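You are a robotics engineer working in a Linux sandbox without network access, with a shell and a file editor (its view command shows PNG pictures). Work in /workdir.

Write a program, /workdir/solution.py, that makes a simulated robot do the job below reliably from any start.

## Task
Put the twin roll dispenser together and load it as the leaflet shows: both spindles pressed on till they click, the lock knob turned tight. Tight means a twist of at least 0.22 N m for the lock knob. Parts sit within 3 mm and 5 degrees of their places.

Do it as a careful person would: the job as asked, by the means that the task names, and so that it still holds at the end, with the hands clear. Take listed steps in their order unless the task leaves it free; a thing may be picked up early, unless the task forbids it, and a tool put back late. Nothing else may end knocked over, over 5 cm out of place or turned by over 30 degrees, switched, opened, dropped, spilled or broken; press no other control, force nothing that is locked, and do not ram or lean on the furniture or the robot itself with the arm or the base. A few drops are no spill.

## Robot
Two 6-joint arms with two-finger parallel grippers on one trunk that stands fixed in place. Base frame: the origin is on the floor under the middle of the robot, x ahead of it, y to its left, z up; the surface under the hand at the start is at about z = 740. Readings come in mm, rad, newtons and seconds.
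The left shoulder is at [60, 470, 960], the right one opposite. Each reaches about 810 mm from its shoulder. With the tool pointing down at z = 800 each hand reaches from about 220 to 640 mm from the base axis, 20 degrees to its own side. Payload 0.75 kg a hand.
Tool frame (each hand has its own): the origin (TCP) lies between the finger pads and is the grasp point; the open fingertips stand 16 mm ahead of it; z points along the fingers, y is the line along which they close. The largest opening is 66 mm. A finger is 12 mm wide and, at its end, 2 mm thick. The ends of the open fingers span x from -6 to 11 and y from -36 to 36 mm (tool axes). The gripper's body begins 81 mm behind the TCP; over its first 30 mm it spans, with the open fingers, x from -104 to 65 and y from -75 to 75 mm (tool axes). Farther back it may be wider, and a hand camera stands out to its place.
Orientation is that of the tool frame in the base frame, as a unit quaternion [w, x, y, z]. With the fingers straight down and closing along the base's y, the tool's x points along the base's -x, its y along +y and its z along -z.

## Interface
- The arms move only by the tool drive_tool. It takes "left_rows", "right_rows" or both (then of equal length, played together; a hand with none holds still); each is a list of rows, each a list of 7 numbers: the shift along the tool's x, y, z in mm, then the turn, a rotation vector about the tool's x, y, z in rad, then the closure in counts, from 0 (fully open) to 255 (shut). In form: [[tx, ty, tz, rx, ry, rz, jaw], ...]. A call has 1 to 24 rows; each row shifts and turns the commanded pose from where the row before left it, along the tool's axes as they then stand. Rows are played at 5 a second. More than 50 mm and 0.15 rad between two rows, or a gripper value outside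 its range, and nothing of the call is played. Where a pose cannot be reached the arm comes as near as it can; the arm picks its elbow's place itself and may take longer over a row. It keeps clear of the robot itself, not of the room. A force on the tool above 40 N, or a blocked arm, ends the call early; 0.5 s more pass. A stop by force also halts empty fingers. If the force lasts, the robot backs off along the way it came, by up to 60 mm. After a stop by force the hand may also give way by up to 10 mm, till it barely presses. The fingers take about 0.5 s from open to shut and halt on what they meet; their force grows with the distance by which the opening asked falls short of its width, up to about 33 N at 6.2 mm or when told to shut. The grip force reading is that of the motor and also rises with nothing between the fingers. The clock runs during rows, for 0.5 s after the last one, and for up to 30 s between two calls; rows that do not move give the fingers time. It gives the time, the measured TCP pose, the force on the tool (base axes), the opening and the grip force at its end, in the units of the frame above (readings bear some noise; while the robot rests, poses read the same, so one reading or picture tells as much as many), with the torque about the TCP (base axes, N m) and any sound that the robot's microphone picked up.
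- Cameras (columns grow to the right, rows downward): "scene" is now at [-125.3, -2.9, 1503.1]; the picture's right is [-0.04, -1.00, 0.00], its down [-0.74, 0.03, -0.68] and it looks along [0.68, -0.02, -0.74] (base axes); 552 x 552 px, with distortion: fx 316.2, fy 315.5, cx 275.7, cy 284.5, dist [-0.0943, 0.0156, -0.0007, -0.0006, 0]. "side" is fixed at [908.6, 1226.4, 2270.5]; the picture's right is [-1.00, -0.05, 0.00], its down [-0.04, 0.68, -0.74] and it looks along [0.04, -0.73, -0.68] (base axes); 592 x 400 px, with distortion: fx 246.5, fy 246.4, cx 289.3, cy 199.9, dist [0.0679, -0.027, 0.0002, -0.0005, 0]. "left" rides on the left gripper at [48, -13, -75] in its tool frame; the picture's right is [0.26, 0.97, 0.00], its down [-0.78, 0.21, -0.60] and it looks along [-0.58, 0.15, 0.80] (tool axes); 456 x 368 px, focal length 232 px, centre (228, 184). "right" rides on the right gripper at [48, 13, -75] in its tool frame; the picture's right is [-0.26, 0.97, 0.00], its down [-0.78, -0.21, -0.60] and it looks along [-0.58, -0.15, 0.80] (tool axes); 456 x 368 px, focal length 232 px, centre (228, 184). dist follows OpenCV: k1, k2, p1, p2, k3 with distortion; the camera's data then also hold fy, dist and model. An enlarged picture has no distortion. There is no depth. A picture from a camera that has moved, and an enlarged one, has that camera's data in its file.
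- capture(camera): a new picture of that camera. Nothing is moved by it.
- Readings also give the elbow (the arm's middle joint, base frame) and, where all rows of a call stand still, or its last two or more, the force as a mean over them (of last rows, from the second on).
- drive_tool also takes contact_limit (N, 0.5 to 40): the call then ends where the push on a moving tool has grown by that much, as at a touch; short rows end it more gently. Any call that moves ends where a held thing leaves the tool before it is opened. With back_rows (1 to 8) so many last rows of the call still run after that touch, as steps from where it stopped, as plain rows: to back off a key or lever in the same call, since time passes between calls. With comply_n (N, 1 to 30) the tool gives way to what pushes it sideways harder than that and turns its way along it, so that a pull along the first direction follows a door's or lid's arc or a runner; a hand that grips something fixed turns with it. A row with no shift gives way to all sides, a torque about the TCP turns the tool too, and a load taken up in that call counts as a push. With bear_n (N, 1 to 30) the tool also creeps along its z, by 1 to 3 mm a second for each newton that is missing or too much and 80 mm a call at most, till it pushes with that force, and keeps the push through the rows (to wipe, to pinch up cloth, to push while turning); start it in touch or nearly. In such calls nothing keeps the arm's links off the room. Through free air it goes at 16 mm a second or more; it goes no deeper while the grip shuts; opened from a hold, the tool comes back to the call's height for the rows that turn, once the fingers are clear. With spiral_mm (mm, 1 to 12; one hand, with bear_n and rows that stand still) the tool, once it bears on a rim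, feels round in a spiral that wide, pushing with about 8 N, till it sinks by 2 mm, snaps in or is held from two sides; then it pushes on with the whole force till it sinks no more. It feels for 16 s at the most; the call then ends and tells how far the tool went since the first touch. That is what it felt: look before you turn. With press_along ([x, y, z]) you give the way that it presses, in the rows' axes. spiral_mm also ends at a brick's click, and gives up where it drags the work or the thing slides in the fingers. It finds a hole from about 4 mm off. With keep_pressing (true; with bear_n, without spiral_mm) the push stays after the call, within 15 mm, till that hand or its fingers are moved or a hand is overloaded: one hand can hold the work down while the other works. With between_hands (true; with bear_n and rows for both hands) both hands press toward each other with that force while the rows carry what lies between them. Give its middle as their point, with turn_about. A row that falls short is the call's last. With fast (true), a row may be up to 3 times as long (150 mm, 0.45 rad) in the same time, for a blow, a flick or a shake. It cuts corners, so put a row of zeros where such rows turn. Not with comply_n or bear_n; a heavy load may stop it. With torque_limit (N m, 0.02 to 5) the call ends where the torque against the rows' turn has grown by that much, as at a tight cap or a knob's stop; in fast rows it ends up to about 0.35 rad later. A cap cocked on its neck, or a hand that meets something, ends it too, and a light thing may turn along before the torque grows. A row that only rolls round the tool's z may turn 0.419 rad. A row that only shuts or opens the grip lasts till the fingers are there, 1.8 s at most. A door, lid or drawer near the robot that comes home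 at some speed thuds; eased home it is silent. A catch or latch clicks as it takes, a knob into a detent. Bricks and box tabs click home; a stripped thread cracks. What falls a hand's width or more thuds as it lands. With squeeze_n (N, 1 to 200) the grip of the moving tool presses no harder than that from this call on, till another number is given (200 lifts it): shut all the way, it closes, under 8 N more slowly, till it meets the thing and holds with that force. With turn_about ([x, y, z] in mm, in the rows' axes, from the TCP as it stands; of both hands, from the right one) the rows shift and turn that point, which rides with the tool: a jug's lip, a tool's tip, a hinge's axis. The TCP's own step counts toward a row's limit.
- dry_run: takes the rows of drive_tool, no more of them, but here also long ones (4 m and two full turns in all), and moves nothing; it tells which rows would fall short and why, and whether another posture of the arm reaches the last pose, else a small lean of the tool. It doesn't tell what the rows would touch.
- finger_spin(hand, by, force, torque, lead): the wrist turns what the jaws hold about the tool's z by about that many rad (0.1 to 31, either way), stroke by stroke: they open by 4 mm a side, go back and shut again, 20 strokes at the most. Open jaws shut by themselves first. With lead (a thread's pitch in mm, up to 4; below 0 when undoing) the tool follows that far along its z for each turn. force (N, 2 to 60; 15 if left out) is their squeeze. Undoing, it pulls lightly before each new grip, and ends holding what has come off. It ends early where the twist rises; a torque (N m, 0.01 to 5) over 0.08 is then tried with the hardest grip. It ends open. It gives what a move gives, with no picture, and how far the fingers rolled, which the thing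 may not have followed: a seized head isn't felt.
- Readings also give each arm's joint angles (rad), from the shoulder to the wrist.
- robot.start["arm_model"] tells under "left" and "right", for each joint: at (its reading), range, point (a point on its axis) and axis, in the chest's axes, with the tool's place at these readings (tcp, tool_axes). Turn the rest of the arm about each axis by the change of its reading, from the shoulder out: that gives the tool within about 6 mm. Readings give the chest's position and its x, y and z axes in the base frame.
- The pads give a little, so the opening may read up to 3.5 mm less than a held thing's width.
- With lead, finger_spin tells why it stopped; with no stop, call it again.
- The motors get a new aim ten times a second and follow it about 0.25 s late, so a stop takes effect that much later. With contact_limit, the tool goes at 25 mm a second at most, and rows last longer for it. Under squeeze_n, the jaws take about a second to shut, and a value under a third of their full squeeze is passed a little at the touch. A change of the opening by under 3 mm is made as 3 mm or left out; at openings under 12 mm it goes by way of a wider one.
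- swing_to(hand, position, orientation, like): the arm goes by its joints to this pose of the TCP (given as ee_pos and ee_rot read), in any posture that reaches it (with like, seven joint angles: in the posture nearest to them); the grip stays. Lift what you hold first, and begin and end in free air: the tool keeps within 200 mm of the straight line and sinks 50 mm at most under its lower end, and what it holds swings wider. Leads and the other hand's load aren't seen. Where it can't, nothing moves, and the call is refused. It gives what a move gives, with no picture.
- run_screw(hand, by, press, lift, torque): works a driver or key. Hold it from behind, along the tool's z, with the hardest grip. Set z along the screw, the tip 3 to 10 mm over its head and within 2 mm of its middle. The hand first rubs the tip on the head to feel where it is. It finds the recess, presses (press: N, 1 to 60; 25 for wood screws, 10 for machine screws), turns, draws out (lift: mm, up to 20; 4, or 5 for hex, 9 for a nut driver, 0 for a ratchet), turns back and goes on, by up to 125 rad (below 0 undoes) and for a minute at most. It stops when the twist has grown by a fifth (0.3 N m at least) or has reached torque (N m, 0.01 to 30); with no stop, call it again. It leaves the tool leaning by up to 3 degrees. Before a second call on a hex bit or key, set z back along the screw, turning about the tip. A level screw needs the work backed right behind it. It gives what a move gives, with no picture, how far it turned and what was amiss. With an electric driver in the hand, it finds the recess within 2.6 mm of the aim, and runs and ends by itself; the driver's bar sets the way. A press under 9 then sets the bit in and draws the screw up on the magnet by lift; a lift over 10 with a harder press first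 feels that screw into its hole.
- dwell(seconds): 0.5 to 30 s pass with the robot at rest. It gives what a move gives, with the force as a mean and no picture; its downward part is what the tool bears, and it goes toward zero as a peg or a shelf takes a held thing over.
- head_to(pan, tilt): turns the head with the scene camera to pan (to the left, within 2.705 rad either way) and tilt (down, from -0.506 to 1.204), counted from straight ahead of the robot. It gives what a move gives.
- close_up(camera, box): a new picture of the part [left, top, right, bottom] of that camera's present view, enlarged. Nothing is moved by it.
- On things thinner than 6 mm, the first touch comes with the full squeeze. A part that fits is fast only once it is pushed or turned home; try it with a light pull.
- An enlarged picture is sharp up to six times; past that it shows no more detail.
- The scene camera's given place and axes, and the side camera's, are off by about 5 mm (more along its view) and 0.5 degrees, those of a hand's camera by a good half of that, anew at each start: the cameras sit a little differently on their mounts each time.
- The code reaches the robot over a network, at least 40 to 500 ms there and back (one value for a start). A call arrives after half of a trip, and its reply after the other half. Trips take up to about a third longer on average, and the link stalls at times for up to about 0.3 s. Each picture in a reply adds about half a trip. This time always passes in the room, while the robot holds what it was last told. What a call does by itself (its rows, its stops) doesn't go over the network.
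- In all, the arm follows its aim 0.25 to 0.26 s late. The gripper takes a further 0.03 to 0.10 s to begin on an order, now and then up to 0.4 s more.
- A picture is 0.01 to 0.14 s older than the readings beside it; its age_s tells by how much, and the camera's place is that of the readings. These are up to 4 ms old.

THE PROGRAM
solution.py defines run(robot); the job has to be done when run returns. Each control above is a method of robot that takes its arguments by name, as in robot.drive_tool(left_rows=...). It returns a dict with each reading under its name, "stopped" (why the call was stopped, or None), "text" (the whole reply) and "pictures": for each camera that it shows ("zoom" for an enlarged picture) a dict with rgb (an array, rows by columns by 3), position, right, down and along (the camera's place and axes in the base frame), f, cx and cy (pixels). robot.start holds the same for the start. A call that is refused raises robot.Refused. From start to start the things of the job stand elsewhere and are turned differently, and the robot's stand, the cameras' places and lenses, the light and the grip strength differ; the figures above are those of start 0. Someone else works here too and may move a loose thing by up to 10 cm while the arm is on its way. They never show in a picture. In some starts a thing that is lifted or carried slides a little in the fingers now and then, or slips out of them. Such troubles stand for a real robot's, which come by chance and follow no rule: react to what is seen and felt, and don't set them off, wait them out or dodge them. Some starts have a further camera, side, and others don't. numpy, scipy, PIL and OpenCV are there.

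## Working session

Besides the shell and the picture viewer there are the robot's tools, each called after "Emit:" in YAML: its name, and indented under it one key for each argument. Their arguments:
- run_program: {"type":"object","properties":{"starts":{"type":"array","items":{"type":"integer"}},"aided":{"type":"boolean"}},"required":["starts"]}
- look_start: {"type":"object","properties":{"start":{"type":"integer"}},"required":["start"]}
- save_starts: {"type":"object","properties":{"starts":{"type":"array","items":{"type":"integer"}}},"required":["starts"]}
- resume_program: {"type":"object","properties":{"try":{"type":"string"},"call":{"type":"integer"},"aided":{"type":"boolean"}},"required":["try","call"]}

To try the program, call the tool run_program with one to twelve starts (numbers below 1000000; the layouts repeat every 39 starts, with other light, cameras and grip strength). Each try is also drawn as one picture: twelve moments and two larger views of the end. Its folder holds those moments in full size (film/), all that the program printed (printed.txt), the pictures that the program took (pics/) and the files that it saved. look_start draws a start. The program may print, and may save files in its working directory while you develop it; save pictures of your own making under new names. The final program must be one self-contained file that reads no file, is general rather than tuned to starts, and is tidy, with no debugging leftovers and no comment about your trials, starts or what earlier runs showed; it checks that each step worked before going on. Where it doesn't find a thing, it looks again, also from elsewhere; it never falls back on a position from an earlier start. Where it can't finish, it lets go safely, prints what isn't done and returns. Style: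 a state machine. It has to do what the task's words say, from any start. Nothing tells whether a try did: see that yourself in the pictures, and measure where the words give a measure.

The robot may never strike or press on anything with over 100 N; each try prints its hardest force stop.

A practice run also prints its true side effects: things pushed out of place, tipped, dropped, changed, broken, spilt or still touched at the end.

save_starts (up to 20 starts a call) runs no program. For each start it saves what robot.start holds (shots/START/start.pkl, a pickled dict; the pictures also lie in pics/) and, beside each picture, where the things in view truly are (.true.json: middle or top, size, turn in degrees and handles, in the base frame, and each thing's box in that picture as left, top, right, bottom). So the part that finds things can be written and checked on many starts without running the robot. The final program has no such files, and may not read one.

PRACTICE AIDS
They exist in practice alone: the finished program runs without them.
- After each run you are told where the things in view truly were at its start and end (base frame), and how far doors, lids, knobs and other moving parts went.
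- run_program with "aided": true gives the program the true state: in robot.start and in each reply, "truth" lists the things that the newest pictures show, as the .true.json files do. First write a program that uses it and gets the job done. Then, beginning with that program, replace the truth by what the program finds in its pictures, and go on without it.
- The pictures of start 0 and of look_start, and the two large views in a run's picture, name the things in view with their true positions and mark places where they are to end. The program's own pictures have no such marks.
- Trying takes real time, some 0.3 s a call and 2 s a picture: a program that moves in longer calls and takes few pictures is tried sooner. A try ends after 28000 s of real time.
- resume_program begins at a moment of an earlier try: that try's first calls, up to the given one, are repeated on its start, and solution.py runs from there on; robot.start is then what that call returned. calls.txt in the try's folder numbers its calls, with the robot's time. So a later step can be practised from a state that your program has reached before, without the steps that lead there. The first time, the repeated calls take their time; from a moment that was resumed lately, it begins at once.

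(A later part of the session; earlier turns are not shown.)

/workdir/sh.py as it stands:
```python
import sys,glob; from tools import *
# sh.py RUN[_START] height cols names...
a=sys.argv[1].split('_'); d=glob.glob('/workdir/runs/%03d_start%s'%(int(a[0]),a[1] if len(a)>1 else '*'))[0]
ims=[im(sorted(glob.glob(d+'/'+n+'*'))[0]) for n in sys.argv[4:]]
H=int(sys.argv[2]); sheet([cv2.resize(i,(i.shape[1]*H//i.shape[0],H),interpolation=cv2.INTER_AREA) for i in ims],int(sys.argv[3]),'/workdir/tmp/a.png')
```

```bash
cd /workdir && python3 brief.py 61 159 | cut -c1-260; awk '/^81 /,/^120 /' runs/061_start159/trace.txt | cut -c1-230 | head -50; sed -n 88,112p runs/061_start159/calls.txt | tr '\n' ';'
```

```text
== 061_start159

58  ring L [390. 210.] 3.0 0->0:
81  plate L [420. 465.] 18.0 54->54: ! 92 stopped in row 14 (left hand): the force on the tool ! 93 stopped in row 13 (left hand): the force on the tool ! 94 stopped in row 12 (left hand): the force on the tool ! 95 stopped in row 11 (left hand): the force on 
131  spindle L 1.0 35->54:..
172  spindle L 3.9 24->65:....
211  ring L 0.3 0->0 rise 6:..
254  ring L 0.4 0->0 rise 6:...
306  roll L 1.0 0->0 rise 26:.
355  roll L 1.0 0->0 rise 26:..
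394  shutter L 2.5 20->19:................ <<TROUBLE the shutter does not stand in its slot>>....................... <<TROUBLE the shutter does not stand in its slot>>.......................... <<TROUBLE the shutter does not stand in its slot>>............. <<
81 151s check
81 151s choose
81 151s approach back plate left spot [420. 465.] cost 18.0 pitch 54->54 rise 0
   fit back plate ['l', 's'] 0.92 [-0.14 -0.05  0.  ] [ 0.    0.   -0.03]
86 174s grip
    w 6.80
91 185s transport
   ! 92 stopped in row 14 (left hand): the force on the tool passed its limit at 40 N (the readings are from after the stop); the commanded pose is now the measured one stopped in row 14 (left hand): the force on the tool passed i
   ! 93 stopped in row 13 (left hand): the force on the tool passed its limit at 40 N (the readings are from after the stop); the commanded pose is now the measured one stopped in row 13 (left hand): the force on the tool passed i
   ! 94 stopped in row 12 (left hand): the force on the tool passed its limit at 40 N (the readings are from after the stop); the commanded pose is now the measured one stopped in row 12 (left hand): the force on the tool passed i
   ! 95 stopped in row 11 (left hand): the force on the tool passed its limit at 40 N (the readings are from after the stop); the commanded pose is now the measured one stopped in row 11 (left hand): the force on the tool passed i
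TROUBLE the left hand was stopped: stopped in row 11 (left hand): the force on the tool passed its limit at 40 N (the readings are from after the stop); the commanded pose is now the measured one
95 199s recover
95 199s survey
   ! 96 stopped in row 12 (left hand): the force on the tool passed its limit at 40 N (the readings are from after the stop); the commanded pose is now the measured one stopped in row 12 (left hand): the force on the tool passed i
   ! 97 stopped in row 8 (left hand): the force on the tool passed its limit at 40 N (the readings are from after the stop); the commanded pose is now the measured one stopped in row 8 (left hand): the force on the tool passed its
   ! 98 stopped in row 11 (left hand): the force on the tool passed its limit at 40 N (the readings are from after the stop); the commanded pose is now the measured one stopped in row 11 (left hand): the force on the tool passed i
   ! 99 stopped in row 14 (left hand): the force on the tool passed its limit at 40 N (the readings are from after the stop); the commanded pose is now the measured one stopped in row 14 (left hand): the force on the tool passed i
TROUBLE the left hand was stopped: stopped in row 14 (left hand): the force on the tool passed its limit at 40 N (the readings are from after the stop); the commanded pose is now the measured one
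99 212s recover
99 212s survey
   ! 100 stopped in row 13 (left hand): the force on the tool passed its limit at 40 N (the readings are from after the stop); the commanded pose is now the measured one stopped in row 13 (left hand): the force on the tool passed 
   ! 101 stopped in row 12 (left hand): the force on the tool passed its limit at 40 N (the readings are from after the stop); the commanded pose is now the measured one stopped in row 12 (left hand): the force on the tool passed 
   ! 102 stopped in row 11 (left hand): the force on the tool passed its limit at 40 N (the readings are from after the stop); the commanded pose is now the measured one stopped in row 11 (left hand): the force on the tool passed 
   ! 103 stopped in row 15 (left hand): the force on the tool passed its limit at 40 N (the readings are from after the stop); the commanded pose is now the measured one stopped in row 15 (left hand): the force on the tool passed 
TROUBLE the left hand was stopped: stopped in row 15 (left hand): the force on the tool passed its limit at 40 N (the readings are from after the stop); the commanded pose is now the measured one
103 225s recover
103 225s survey
111 247s check
111 247s choose
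111 247s transport
113 262s lower
    114 p0 to 16 rel [-8.7  3.5 18.1] [ 0.5  1.7 -0. ] F [0.76, -0.15, 0.57] w 6.70
    115 p0 to 9 rel [-8.6  3.  10.9] [ 0.5  1.6 -0. ] F [0.68, -0.17, 0.67] w 6.70
    116 p0 to 2 rel [-9.2  2.6  4.5] [ 0.4  1.7 -0.1] F [1.32, 0.04, 0.92] w 6.70
    117 p0 to -2 rel [-8.9  2.2  0.7] [ 0.3  1.7 -0.2] F [-0.73, 0.5, 2.64] w 6.70
    118 p0 to -2 rel [-9.2  1.6  0.6] [0.1 1.8 0. ] F [0.8, 0.29, 2.44] w 6.80
    119 p5 to -2 rel [-10.    1.4   0.7] [ 0.   1.9 -0.2] F [1.04, 0.36, 3.46] w 6.70
    120 p10 to -2 rel [-8.2  1.8  0.6] [ 0.1  1.4 -0.3] F [3.06, 0.2, 1.88] w 6.70
    121 p15 to -2 rel [-8.2  1.8  0.6] [ 0.1  1.5 -0.2] F [2.85, -0.06, 4.8] w 6.70
    122 p20 to -2 rel [-8.8  1.6  0.4] [ 0.   1.7 -0.2] F [4.84, -0.66, 7.46] w 6.70
122 280s release
    123 p0 to 0 rel [-12.5   2.3   1.7] [ 0.2  2.5 -0.2] F [2.17, -0.52, -3.43] w 6.80
124 284s survey
   fit back plate ['s'] 0.89 [ 7.49 -4.41  0.  ] [ 0.    0.   -2.38]
131 295s check
131 295s choose
131 295s approach spindle left seat cost 1.0 pitch 35->54 rise 0
   fit spindle ['l', 's'] 0.67 [-0.05  0.43  0.  ] [-0.   -0.   -0.17]
   fit spindle ['l', 's'] 0.67 [0. 0. 0.] [0. 0. 0.]
88 180.0 s drive_tool;89 182.1 s drive_tool;90 183.8 s drive_tool;91 185.3 s drive_tool;92 189.1 s drive_tool;93 192.5 s drive_tool;94 195.8 s drive_tool;95 198.9 s drive_tool;96 202.3 s drive_tool;97 204.7 s drive_tool;98 207.7 s drive_tool;99 211.5 s drive_tool;100 215.1 s drive_tool;101 218.4 s drive_tool;102 221.4 s drive_tool;103 225.2 s drive_tool;104 231.3 s drive_tool;105 237.2 s drive_tool;106 242.8 s drive_tool;107 247.2 s drive_tool;108 247.6 s close_up;109 248.2 s close_up;110 248.8 s close_up;111 249.4 s close_up;112 258.0 s drive_tool;
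```

View /workdir/runs/061_start159/film.png

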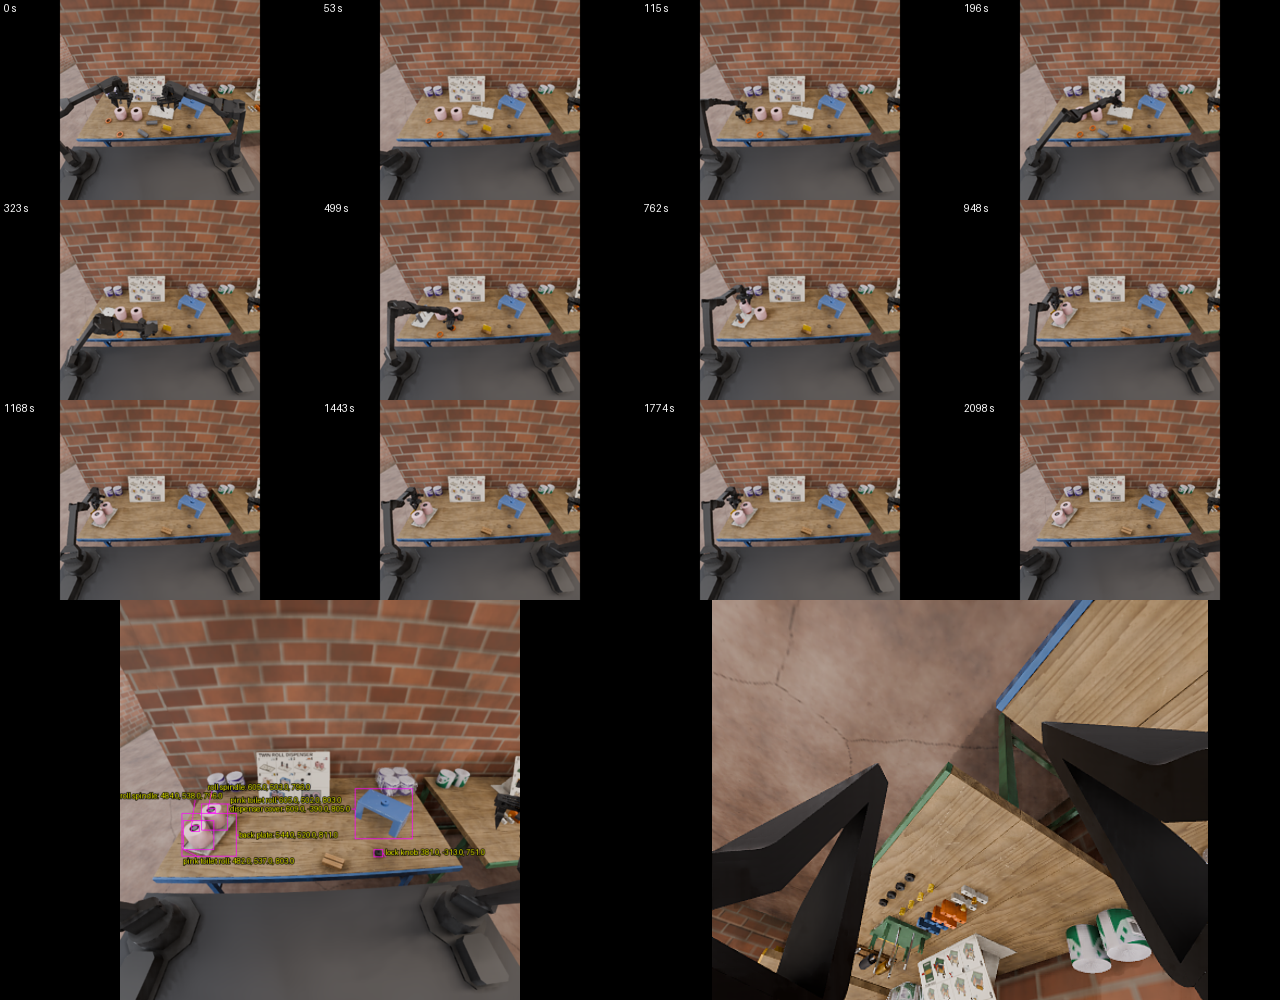

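```bash
cd /workdir && awk '/^394 /,/^497 /' runs/061_start159/trace.txt | grep -v "^    [0-9]* p" | cut -c1-150 | head -70; ls runs/061_start159/v_4[0-9]* | sed 's#runs/061_start159/##' | tr '\n' ' '
```

```text
394 854s choose
394 854s approach shutter left seat cost 2.5 pitch 20->19 rise 0
   fit shutter ['l', 's'] 0.89 [-0.15 -0.15 -0.01] [-0.06 -0.1  -0.08]
399 876s grip
    w 2.90
404 887s transport
408 909s align
   fit back plate ['l', 's'] 0.75 [-0.88 -3.13  0.  ] [ 0.    0.   -0.02]
   fit shutter ['l', 's'] 0.79 [0.17 0.3  0.15] [ 0.64 -0.1   0.11]
   fit back plate ['l', 's'] 0.65 [0.86 3.11 0.  ] [0.   0.   0.02]
   fit shutter ['l', 's'] 0.66 [ 2.69 -0.98 -2.07] [-1.35 -3.66 -0.06]
   fit back plate ['l', 's'] 0.65 [-0.07  0.05  0.  ] [0.   0.   0.01]
   fit shutter ['l', 's'] 0.65 [-1.68  0.89 -1.82] [ 0.73  3.47 -0.32]
   fit shutter ['l', 's'] 0.65 [-10.15   3.35   4.64] [ 3.88 14.48 -0.49]
   fit back plate ['l', 's'] 0.64 [0.01 0.04 0.  ] [0.   0.   0.03]
   fit shutter ['l', 's'] 0.65 [-0.3   0.04  0.1 ] [0.05 0.16 0.04]
   fit shutter ['l', 's'] 0.64 [-9.58  2.67  6.35] [ 3.16 11.33 -0.1 ]
   fit shutter ['l', 's'] 0.65 [ 7.51 -2.21 -8.07] [ -3.06 -10.96   0.16]
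   fit shutter ['l', 's'] 0.25 [0.3  1.89 4.06] [ 1.67  3.41 -1.17]
   fit shutter ['l', 's'] 0.26 [ 5.67 -2.39 -9.79] [-2.1  -8.42  0.49]
   fit shutter ['l', 's'] 0.64 [-0.63  0.2   9.81] [0.22 0.89 0.07]
   fit shutter ['l', 's'] 0.38 [0.59 2.86 1.79] [ 1.02  0.48 -1.62]
   fit shutter ['l', 's'] 0.64 [ 6.95 -1.96  1.45] [-2.77 -9.75  0.16]
   fit shutter ['l', 's'] 0.39 [-8.07  5.19  6.46] [ 3.32  8.41 -1.79]
   fit shutter ['l', 's'] 0.45 [ 9.   -2.7  -8.38] [ -3.29 -11.89   0.38]
    align rel [-0.1 -0.4 22.1] [-0.2  0.2 -0.1] F [5.97, 1.11, -2.86] w 2.90
423 928s slot_in
    slot_in rel [ 2.2 -2.  -0.7] [-0.1 -0.4 -0. ] F [-5.09, -1.2, 1.48] w 2.90
443 975s confirm_slot
   fit back plate ['l', 's'] 0.63 [1.58 0.03 0.  ] [ 0.    0.   -0.34]
   fit shutter ['l', 's'] None [-0.25  0.08  0.12] [ 0.09  0.33 -0.03]
   fit shutter ['l', 's'] 0.44 [-3.62  1.87  1.99] [ 1.49  5.03 -0.7 ]
   fit shutter ['l', 's'] None [ 2.38 -1.27 -4.27] [-1.08 -4.03  0.46]
   fit shutter ['l', 's'] 0.42 [-6.85  3.3   4.7 ] [ 2.63  8.42 -0.97]
   fit shutter ['l', 's'] 0.24 [ 2.32 -1.94 -6.33] [-1.18 -4.15  0.53]
   fit shutter ['l', 's'] None [-2.01  1.39  5.15] [ 0.81  2.66 -0.27]
   fit shutter ['l', 's'] 0.51 [1.16 1.98 4.61] [ 1.44  3.6  -1.37]
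   fit shutter ['l', 's'] 0.68 [ 2.45 -0.45 -0.09] [-0.53 -2.01  0.06]
TROUBLE the shutter does not stand in its slot
    confirm_slot rel [-13.4  -2.6  -2.1] [-0.1  9.5  0.3] F [-5.09, -1.2, 1.48] w 2.90
445 975s recover
445 975s survey
   fit back plate ['s'] 0.81 [-2.37 -2.83  0.  ] [0.   0.   0.33]
451 987s check
451 987s choose
451 987s transport
452 997s align
   fit back plate ['l', 's'] 0.77 [-0.05 -0.07  0.  ] [0.   0.   0.02]
   fit shutter ['l', 's'] 0.75 [ 4.32 -1.4   6.42] [-1.83 -8.52  0.8 ]
    align rel [ 10.4   0.8 146.6] [ 1.  -8.7  0.6] F [12.98, 2.91, 2.02] w 2.90
454 997s choose
454 997s transport
455 1003s align
   fit back plate ['l', 's'] 0.76 [-0.09  0.08  0.  ] [0.   0.   0.02]
   fit shutter ['l', 's'] 0.77 [-0.17  0.03 -0.3 ] [-0.26 -1.   -0.18]
   fit back plate ['l', 's'] 0.64 [0.93 2.97 0.  ] [0.   0.   0.05]
   fit shutter ['l', 's'] 0.63 [ 0.49 -0.03 -3.92] [-0.25  0.19 -0.22]
   fit shutter ['l', 's'] 0.61 [-6.47  1.85  4.9 ] [ 2.02  7.72 -0.17]
   fit shutter ['l', 's'] 0.64 [ 7.21 -2.5  -8.39] [ -3.3  -10.75   0.13]
   fit shutter ['l', 's'] 0.28 [-3.14  2.31  5.58] [ 1.88  5.32 -0.88]
   fit shutter ['l', 's'] 0.16 [8.19 1.51 3.92] [ 2.41 -2.39 -1.27]
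   fit shutter ['l', 's'] 0.34 [4.65 1.34 4.46] [ 0.64 -0.55 -1.22]
   fit shutter ['l', 's'] 0.34 [1.2  1.96 3.59] [ 1.45  3.21 -1.49]
   fit shutter ['l', 's'] 0.60 [ 7.1  -1.98 -2.53] [-3.17 -9.8  -0.03]
   fit shutter ['l', 's'] 0.34 [-4.72  4.08  7.  ] [ 2.96  7.53 -1.86]
   fit shutter ['l', 's'] 0.40 [ 6.37 -2.67 -6.77] [-2.55 -7.99  0.6 ]
   fit back plate ['l', 's'] 0.64 [-0.08  0.02  0.  ] [ 0.    0.   -0.03]
   fit shutter ['l', 's'] 0.64 [-0.52 -0.29  0.35] [-0.33  0.32 -0.06]
   fit shutter ['l', 's'] 0.64 [-9.99  2.49  6.54] [ 2.84 11.43 -0.3 ]
   fit shutter ['l', 's'] 0.57 [ 5.42 -2.29 -6.42] [-2.25 -6.58  0.28]
v_409_left.jpg v_410_scene.jpg v_414_left.jpg v_415_scene.jpg v_418_left.jpg v_419_scene.jpg v_422_left.jpg v_423_scene.jpg v_444_left.jpg v_445_scene.jpg v_453_left.jpg v_454_scene.jpg v_456_left.jpg v_457_scene.jpg v_461_left.jpg v_462_scene.jpg v_468_left.jpg v_469_scene.jpg v_497_left.jpg v_498_scene.jpg 
```

```bash
cd /workdir && python3 sh.py 61_159 368 3 v_409 v_422 v_444 v_410 v_423 v_445; cat src/45_vision*
```

```text
# ------------------------------------------------------------------- vision

# The tones of all things, counted from that of the wood: the mean, then the spread.
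COLOURS = (
    ("wood", (0, 0, -0.1), (0.05, 0.08, 0.4)),
    ("shade", (0.08, -0.12, -0.5), (0.08, 0.14, 0.4)),
    (PLATE, (-0.18, 0.25, 0.4), (0.04, 0.06, 0.28)),
    (SPINDLE, (-0.21, 0.32, -0.2), (0.05, 0.07, 0.28)),
    (RING, (0.55, -0.4, 0.0), (0.15, 0.25, 0.45)),
    (ROLL, (-0.04, 0.29, 0.3), (0.06, 0.06, 0.35)),
    (SHUTTER, (0.03, -0.85, 0.0), (0.1, 0.2, 0.45)),
    (SHUTTER, (-0.04, -0.35, 0.35), (0.06, 0.15, 0.2)),
    (BLOCK, (0.15, -0.25, -0.2), (0.07, 0.12, 0.35)),
    (COVER, (-0.55, 0.6, 0.0), (0.18, 0.15, 0.4)),
    (KNOB, (-0.14, 0.27, -1.1), (0.08, 0.1, 0.35)),
)
SURE = 0.5
ON_BENCH = np.array([20, 20, 0, 0, 0, 0.3])
ASTRAY = np.array([20, 20, 4, 0.08, 0.08, 0.3])
ON_PEG = np.array([0.5, 0.5, 5, 0.01, 0.01, 0.005])
ON_POST = np.array([2, 2, 2, 0, 0, 0.1])
IN_HAND = np.array([3, 0.5, 3, 0.01, 0.08, 0.01])


def sort_colours(view, wood_tones):
    """Give a view the chance of each colour at each pixel. wood_tones keeps each camera's wood."""
    rgb = cv2.GaussianBlur(view.rgb, (0, 0), 0.8)
    tone, wood = tones(rgb), looks_wooden(rgb)
    if wood.mean() > 0.15 or view.camera not in wood_tones:
        wood_tones[view.camera] = np.percentile(tone[wood], (50, 70), axis=0)[(0, 0, 1), (0, 1, 2)] - (0, 0, 0.05)
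    tone -= wood_tones[view.camera]
    chances = {}
    for key, mean, spread in COLOURS:
        distance = np.square((tone - np.float32(mean)) / np.float32(spread)).sum(2)
        chances[key] = chances.get(key, 0) + (1 + distance / 6) ** -5
    total = sum(chances.values()) + 1e-3
    view.colours = {key: value / total for key, value in chances.items()}
    view.colours[PLATE] += 0.8 * view.colours[SPINDLE]
    view.colours[SPINDLE] += 0.45 * view.colours[KNOB]
    return view


def sample(view, image, points):
    """An image's values where a grid of points shows."""
    pixels = view.project(points).astype(np.float32)
    return cv2.remap(image, pixels[..., 0], pixels[..., 1], cv2.INTER_LINEAR, borderMode=cv2.BORDER_REPLICATE)


def first_hit(view, bodies, points):
    """How far in front of each point its line of sight meets a body; -inf if it meets none."""
    rays = unit(points - view.eye)
    entry = np.full(len(points), np.inf)
    for pose, solid in bodies:
        entry = np.minimum(entry, solid.entry((view.eye - pose[:3, 3]) @ pose[:3, :3], rays @ pose[:3, :3]))
    return length(points - view.eye) - entry


def silhouette(view, bodies):
    mask = np.zeros(view.size[::-1], np.uint8)
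    for pose, solid in bodies:
        pixels = np.clip(view.project(carry(pose, solid.points)), -1e4, 1e4)
        cv2.fillConvexPoly(mask, cv2.convexHull(pixels.round().astype(np.int32)), 1)
    return mask


def outline(view, thing, hiding, spacing=2.0):
    """Points on a thing's visible edges, the way out of it across the line of sight, and which are of holes.

    Some bodies and the arms hide what is behind them, unless hiding is None.
    """
    loops = []
    for pose, solid in thing.bodies:
        corners = carry(pose, solid.points)
        rays = unit(corners - view.eye)
        ahead = unit(rays.mean(0))
        across = unit(np.cross(ahead, [0.3, 0.5, 0.8]))
        flat = rays @ np.c_[across, np.cross(ahead, across)] / np.maximum(rays @ ahead, 0.02)[:, None]
        loops.append((corners[cv2.convexHull(np.float32(flat * 500), returnPoints=False)[:, 0]], False))
    for hole in thing.shape.holes:
        mouth = carry(thing.pose, hole)
        if unit(np.cross(mouth[1] - mouth[0], mouth[2] - mouth[1])) @ unit(view.eye - mouth[0]) > 0.3:
            loops.append((mouth, True))
    parts = [(*along_loop(loop, spacing), hole) for loop, hole in loops]
    points, directions = (np.vstack([part[i] for part in parts]) for i in (0, 1))
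    holes = np.concatenate([np.full(len(part[0]), part[2]) for part in parts])
    outward = unit(np.cross(directions, points - view.eye))
    own = first_hit(view, thing.bodies, points + outward * ~holes[:, None])
    keep = np.where(holes, own < 1, np.isinf(own)) & (view.local(points)[:, 2] > 20)
    keep &= view.shows(view.project(points), 3)
    hiding = [] if hiding is None else [*hiding, *view.arms]
    hiding += [(thing.pose @ pose, solid) for pose, solid in thing.companions]
    for step in (-1.5, 1.5):
        keep[keep] = first_hit(view, hiding, points[keep] + step * outward[keep]) < 1
    return points[keep], outward[keep], holes[keep]


def find_edges(view, shape, points, outward, holes, reach):
    """How far out the true edge lies from each outline point, and how clear it is (0 to 1)."""
    pixel = np.median(view.local(points)[:, 2]) / view.f
    step = max(pixel / 2, reach / 20)
    rim = int(np.ceil(max(2 * pixel, reach / 4, 0.8) / step))
    count = int(np.ceil(reach / step)) + rim
    offsets = np.arange(-count, count + 1) * step
    lines = points[:, None] + offsets[:, None] * outward[:, None]
    aside = unit(np.cross(outward, points - view.eye))[:, None] * max(pixel, 0.6)
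    image = view.rgb.astype(np.float32)
    colour = sum(sample(view, image, lines + side * aside) for side in (-1, 0, 1)) / 3
    colour = gaussian_filter1d(colour, 1.2, axis=1)
    own = gaussian_filter1d(sample(view, view.colours[shape], lines), rim / 3, axis=1)
    here, inside, outside = slice(rim, -rim), slice(0, -2 * rim), slice(2 * rim, None)
    slope = length(np.gradient(colour, axis=1))[:, here]
    level = colour.mean(2) + 20
    contrast = length(colour[:, inside] - colour[:, outside]) / (level[:, inside] + level[:, outside])
    fitting = np.where(holes[:, None], np.clip(3 * np.log(level[:, inside] / level[:, outside]), 0, 1),
                       (0.2 + own[:, inside]) * (1.2 - own[:, outside]) / 1.44)
    peaks = (slope >= np.roll(slope, 1, 1)) & (slope >= np.roll(slope, -1, 1))
    merit = (peaks * np.sqrt(slope) * fitting * np.exp(-(offsets[here] / reach) ** 2))[:, 1:-1]
    row, best = np.arange(len(points)), merit.argmax(1) + 1
    fine = np.clip(peak_offset(*(slope[row, best + k] for k in (-1, 0, 1))), -0.5, 0.5)
    clear = np.minimum(contrast[row, best] / 0.15, 1) * np.minimum(2 * fitting[row, best], 1) * peaks[row, best]
    return offsets[here][best] + fine * step, clear, np.full(len(points), np.hypot(0.25, 0.4 * pixel))


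def fit(thing, views, hiding, spread, frame=None, reaches=(8, 4, 2, 1.5)):
    """Move a thing until its outline lies on the edges in the views.

    spread tells how far it may be shifted and turned in the axes of frame (by
    default the base axes at its middle). Gives the share of the visible outline
    that lies on an edge, and that outline's length.
    """
    frame = shift(*thing.middle) if frame is None else frame
    moved, before = np.zeros(6), thing.pose
    for reach in reaches:
        rows, found = [], []
        for view in views:
            points, outward, holes = outline(view, thing, hiding)
            if len(points) >= 5:
                found.append(find_edges(view, thing.shape, points, outward, holes, reach))
                normals = outward @ frame[:3, :3]
                rows.append(np.c_[normals, np.cross(carry(inverse(frame), points), normals)] * spread)
        if not rows:
            return 0.0, 0.0
        rows, (misses, clear, noise) = np.vstack(rows), np.hstack(found)
        step = np.zeros(6)
        for scale in (2, 1, 0.5, 0.25, 0.25):
            left = (misses - rows @ step) / np.maximum(scale * reach, 1.5 * noise)
            weight = 0.15 * clear / (noise * (1 + left ** 2)) ** 2
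            step = np.linalg.solve(rows.T * weight @ rows + np.eye(6), rows.T * weight @ misses - moved)
        moved += step
        thing.pose = frame @ nudge(step * spread) @ inverse(frame) @ thing.pose
    if not thing.shape.period:
        thing.pose = thing.pose @ turn(Z, -heading(inverse(before) @ thing.pose))
    on_edge = abs(misses - rows @ step) < 2.2 * noise
    return float((np.minimum(2 * clear, 1) * on_edge).mean()), 2.0 * len(misses)


def likeness(views, thing, hiding):
    """How well colours and dark holes bear out a thing's outline: 1 at best, 0 for no sign of it."""
    marks = []
    for view in views:
        points, outward, holes = outline(view, thing, hiding)
        if len(points):
            pairs = points[:, None] + outward[:, None] * np.array([[-1.7], [2.2]])
            own = sample(view, view.colours[thing.shape], pairs)
            level = np.log(sample(view, view.rgb, pairs).mean(2) + 10)
            marks += [(own[:, 0] - own[:, 1])[~holes], np.clip(4 * (level[:, 0] - level[:, 1]), 0, 1)[holes]]
    return float(np.concatenate(marks).mean()) if marks else 0.0


def coverage(view, thing):
    """How much of a thing's colour lies within its silhouette."""
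    return float((view.colours[thing.shape] * silhouette(view, thing.bodies)).sum())


def guesses(view, shape, companions, seed):
    """For each way of resting, the thing near a seed point that the colours suit best."""
    size = shape.high - shape.low
    margin = np.clip(size[:2].max() / 14, 3, 10)
    steps = np.arange(-size[:2].max() / 3 - 8, size[:2].max() / 3 + 8, margin * 0.8)
    shifts = np.stack(np.meshgrid(steps, steps, [0]), -1).reshape(-1, 3)
    colour = cv2.GaussianBlur(view.colours[shape], (0, 0), 0.3 * margin * view.f / length(seed - view.eye))
    for rest in shape.rests:
        period = shape.period if abs(rest[2, 2]) > 0.5 else 2 * np.pi
        middle = carry(rest, shape.middle[None])[0]
        place = hit_level(view.eye, seed - view.eye, TABLE + min(middle[2], 10 if shape is PLATE else 60))
        ranked = []
        for yaw in np.arange(0, period + 1e-3, 2.4 * margin / size.max()):
            thing = Thing(shape, shift(*place[:2], TABLE) @ turn(Z, yaw) @ rest, companions)
            points, outward, holes = outline(view, thing, None, size.max() / 16)
            if (~holes).sum() > 8:
                inside, outside = (sample(view, colour, (points + side * margin * outward)[~holes] + shifts[:, None])
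                                   for side in (-0.7, 0.7))
                scores = (inside - outside).mean(1)
                thing.pose = shift(*shifts[scores.argmax()]) @ thing.pose
                ranked.append((scores.max(), thing))
        if ranked:
            yield max(ranked, key=lambda entry: entry[0])[1]


def half_turn(thing):
    pivot = shift(*thing.middle)
    return Thing(thing.shape, pivot @ turn(Z, np.pi) @ inverse(pivot) @ thing.pose, thing.companions)


def two_ways(thing):
    """Whether a thing differs from itself turned by half on the bench."""
    return thing.shape.period > np.pi or lies(thing.pose)


def judge(thing, views, hiding, spread=ON_BENCH, **options):
    """Fit a thing to the views; gives how sure it is to be there (0 to 1), or None if too little of it shows."""
    support, seen = fit(thing, views, hiding, spread, **options)
    if seen < 0.5 * length(thing.shape.high - thing.shape.low):
        return None
    return (support + likeness(views, thing, hiding)) / 2


def find(view, shape, known, region, companions=(), tray=None):
    """Look in a region (a mask) of a view for one more thing of a shape; gives it or None.

    It stands in none of the known things, except that it may lie in a tray.
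    """
    taken = silhouette(view, view.arms + bodies_of(thing for thing in known if thing.shape is not PLATE))
    mask = np.uint8((view.colours[shape] > 0.5) & region & (cv2.dilate(taken, np.ones((5, 5))) == 0))
    hiding = bodies_of(known)
    radius = length(shape.high - shape.low) / 2
    best, best_score = None, SURE
    for _ in range(8):
        depth = cv2.distanceTransform(np.pad(mask, 1), cv2.DIST_L2, 3)[1:-1, 1:-1]
        if depth.max() < 2.5 or best_score > 0.7:
            break
        peak = np.array(np.unravel_index(depth.argmax(), depth.shape)[::-1])
        span = radius * view.f / view.local(hit_level(view.eye, view.rays(peak), TABLE))[2]
        core = np.argwhere(depth > 0.45 * depth.max())[:, ::-1]
        seed = core[length(core - peak) <= span].mean(0)
        for spot in (seed, peak):
            cv2.circle(mask, tuple(int(value) for value in spot), int(0.7 * span) + 3, 0, -1)
        for guess in guesses(view, shape, companions, hit_level(view.eye, view.rays(seed), TABLE)):
            spread = ON_BENCH
            if tray and overlap(guess, tray):
                sight = view.eye - guess.middle
                guess.pose, spread = shift(*FLOOR * sight / sight[2]) @ guess.pose, ASTRAY
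            for thing in [guess, half_turn(guess)] if two_ways(guess) else [guess]:
                score = judge(thing, [view], hiding, spread, reaches=(radius / 10 + 3, 5, 3, 2)) or 0
                score *= min(1, len(outline(view, thing, hiding)[0]) / (1.2 * radius))
                if score > best_score and not any(overlap(thing, other) for other in known if other is not tray):
                    best, best_score = thing, score
    return best


def overlap(one, other):
    """Whether two things on the bench would stand in each other."""
    if {one.shape, other.shape} == {SHUTTER, BLOCK}:
        return False
    hulls = [cv2.convexHull(np.float32(thing.points[:, :2])) for thing in (one, other)]
    return cv2.intersectConvexConvex(*hulls)[0] > 0.25 * min(map(cv2.contourArea, hulls))
```

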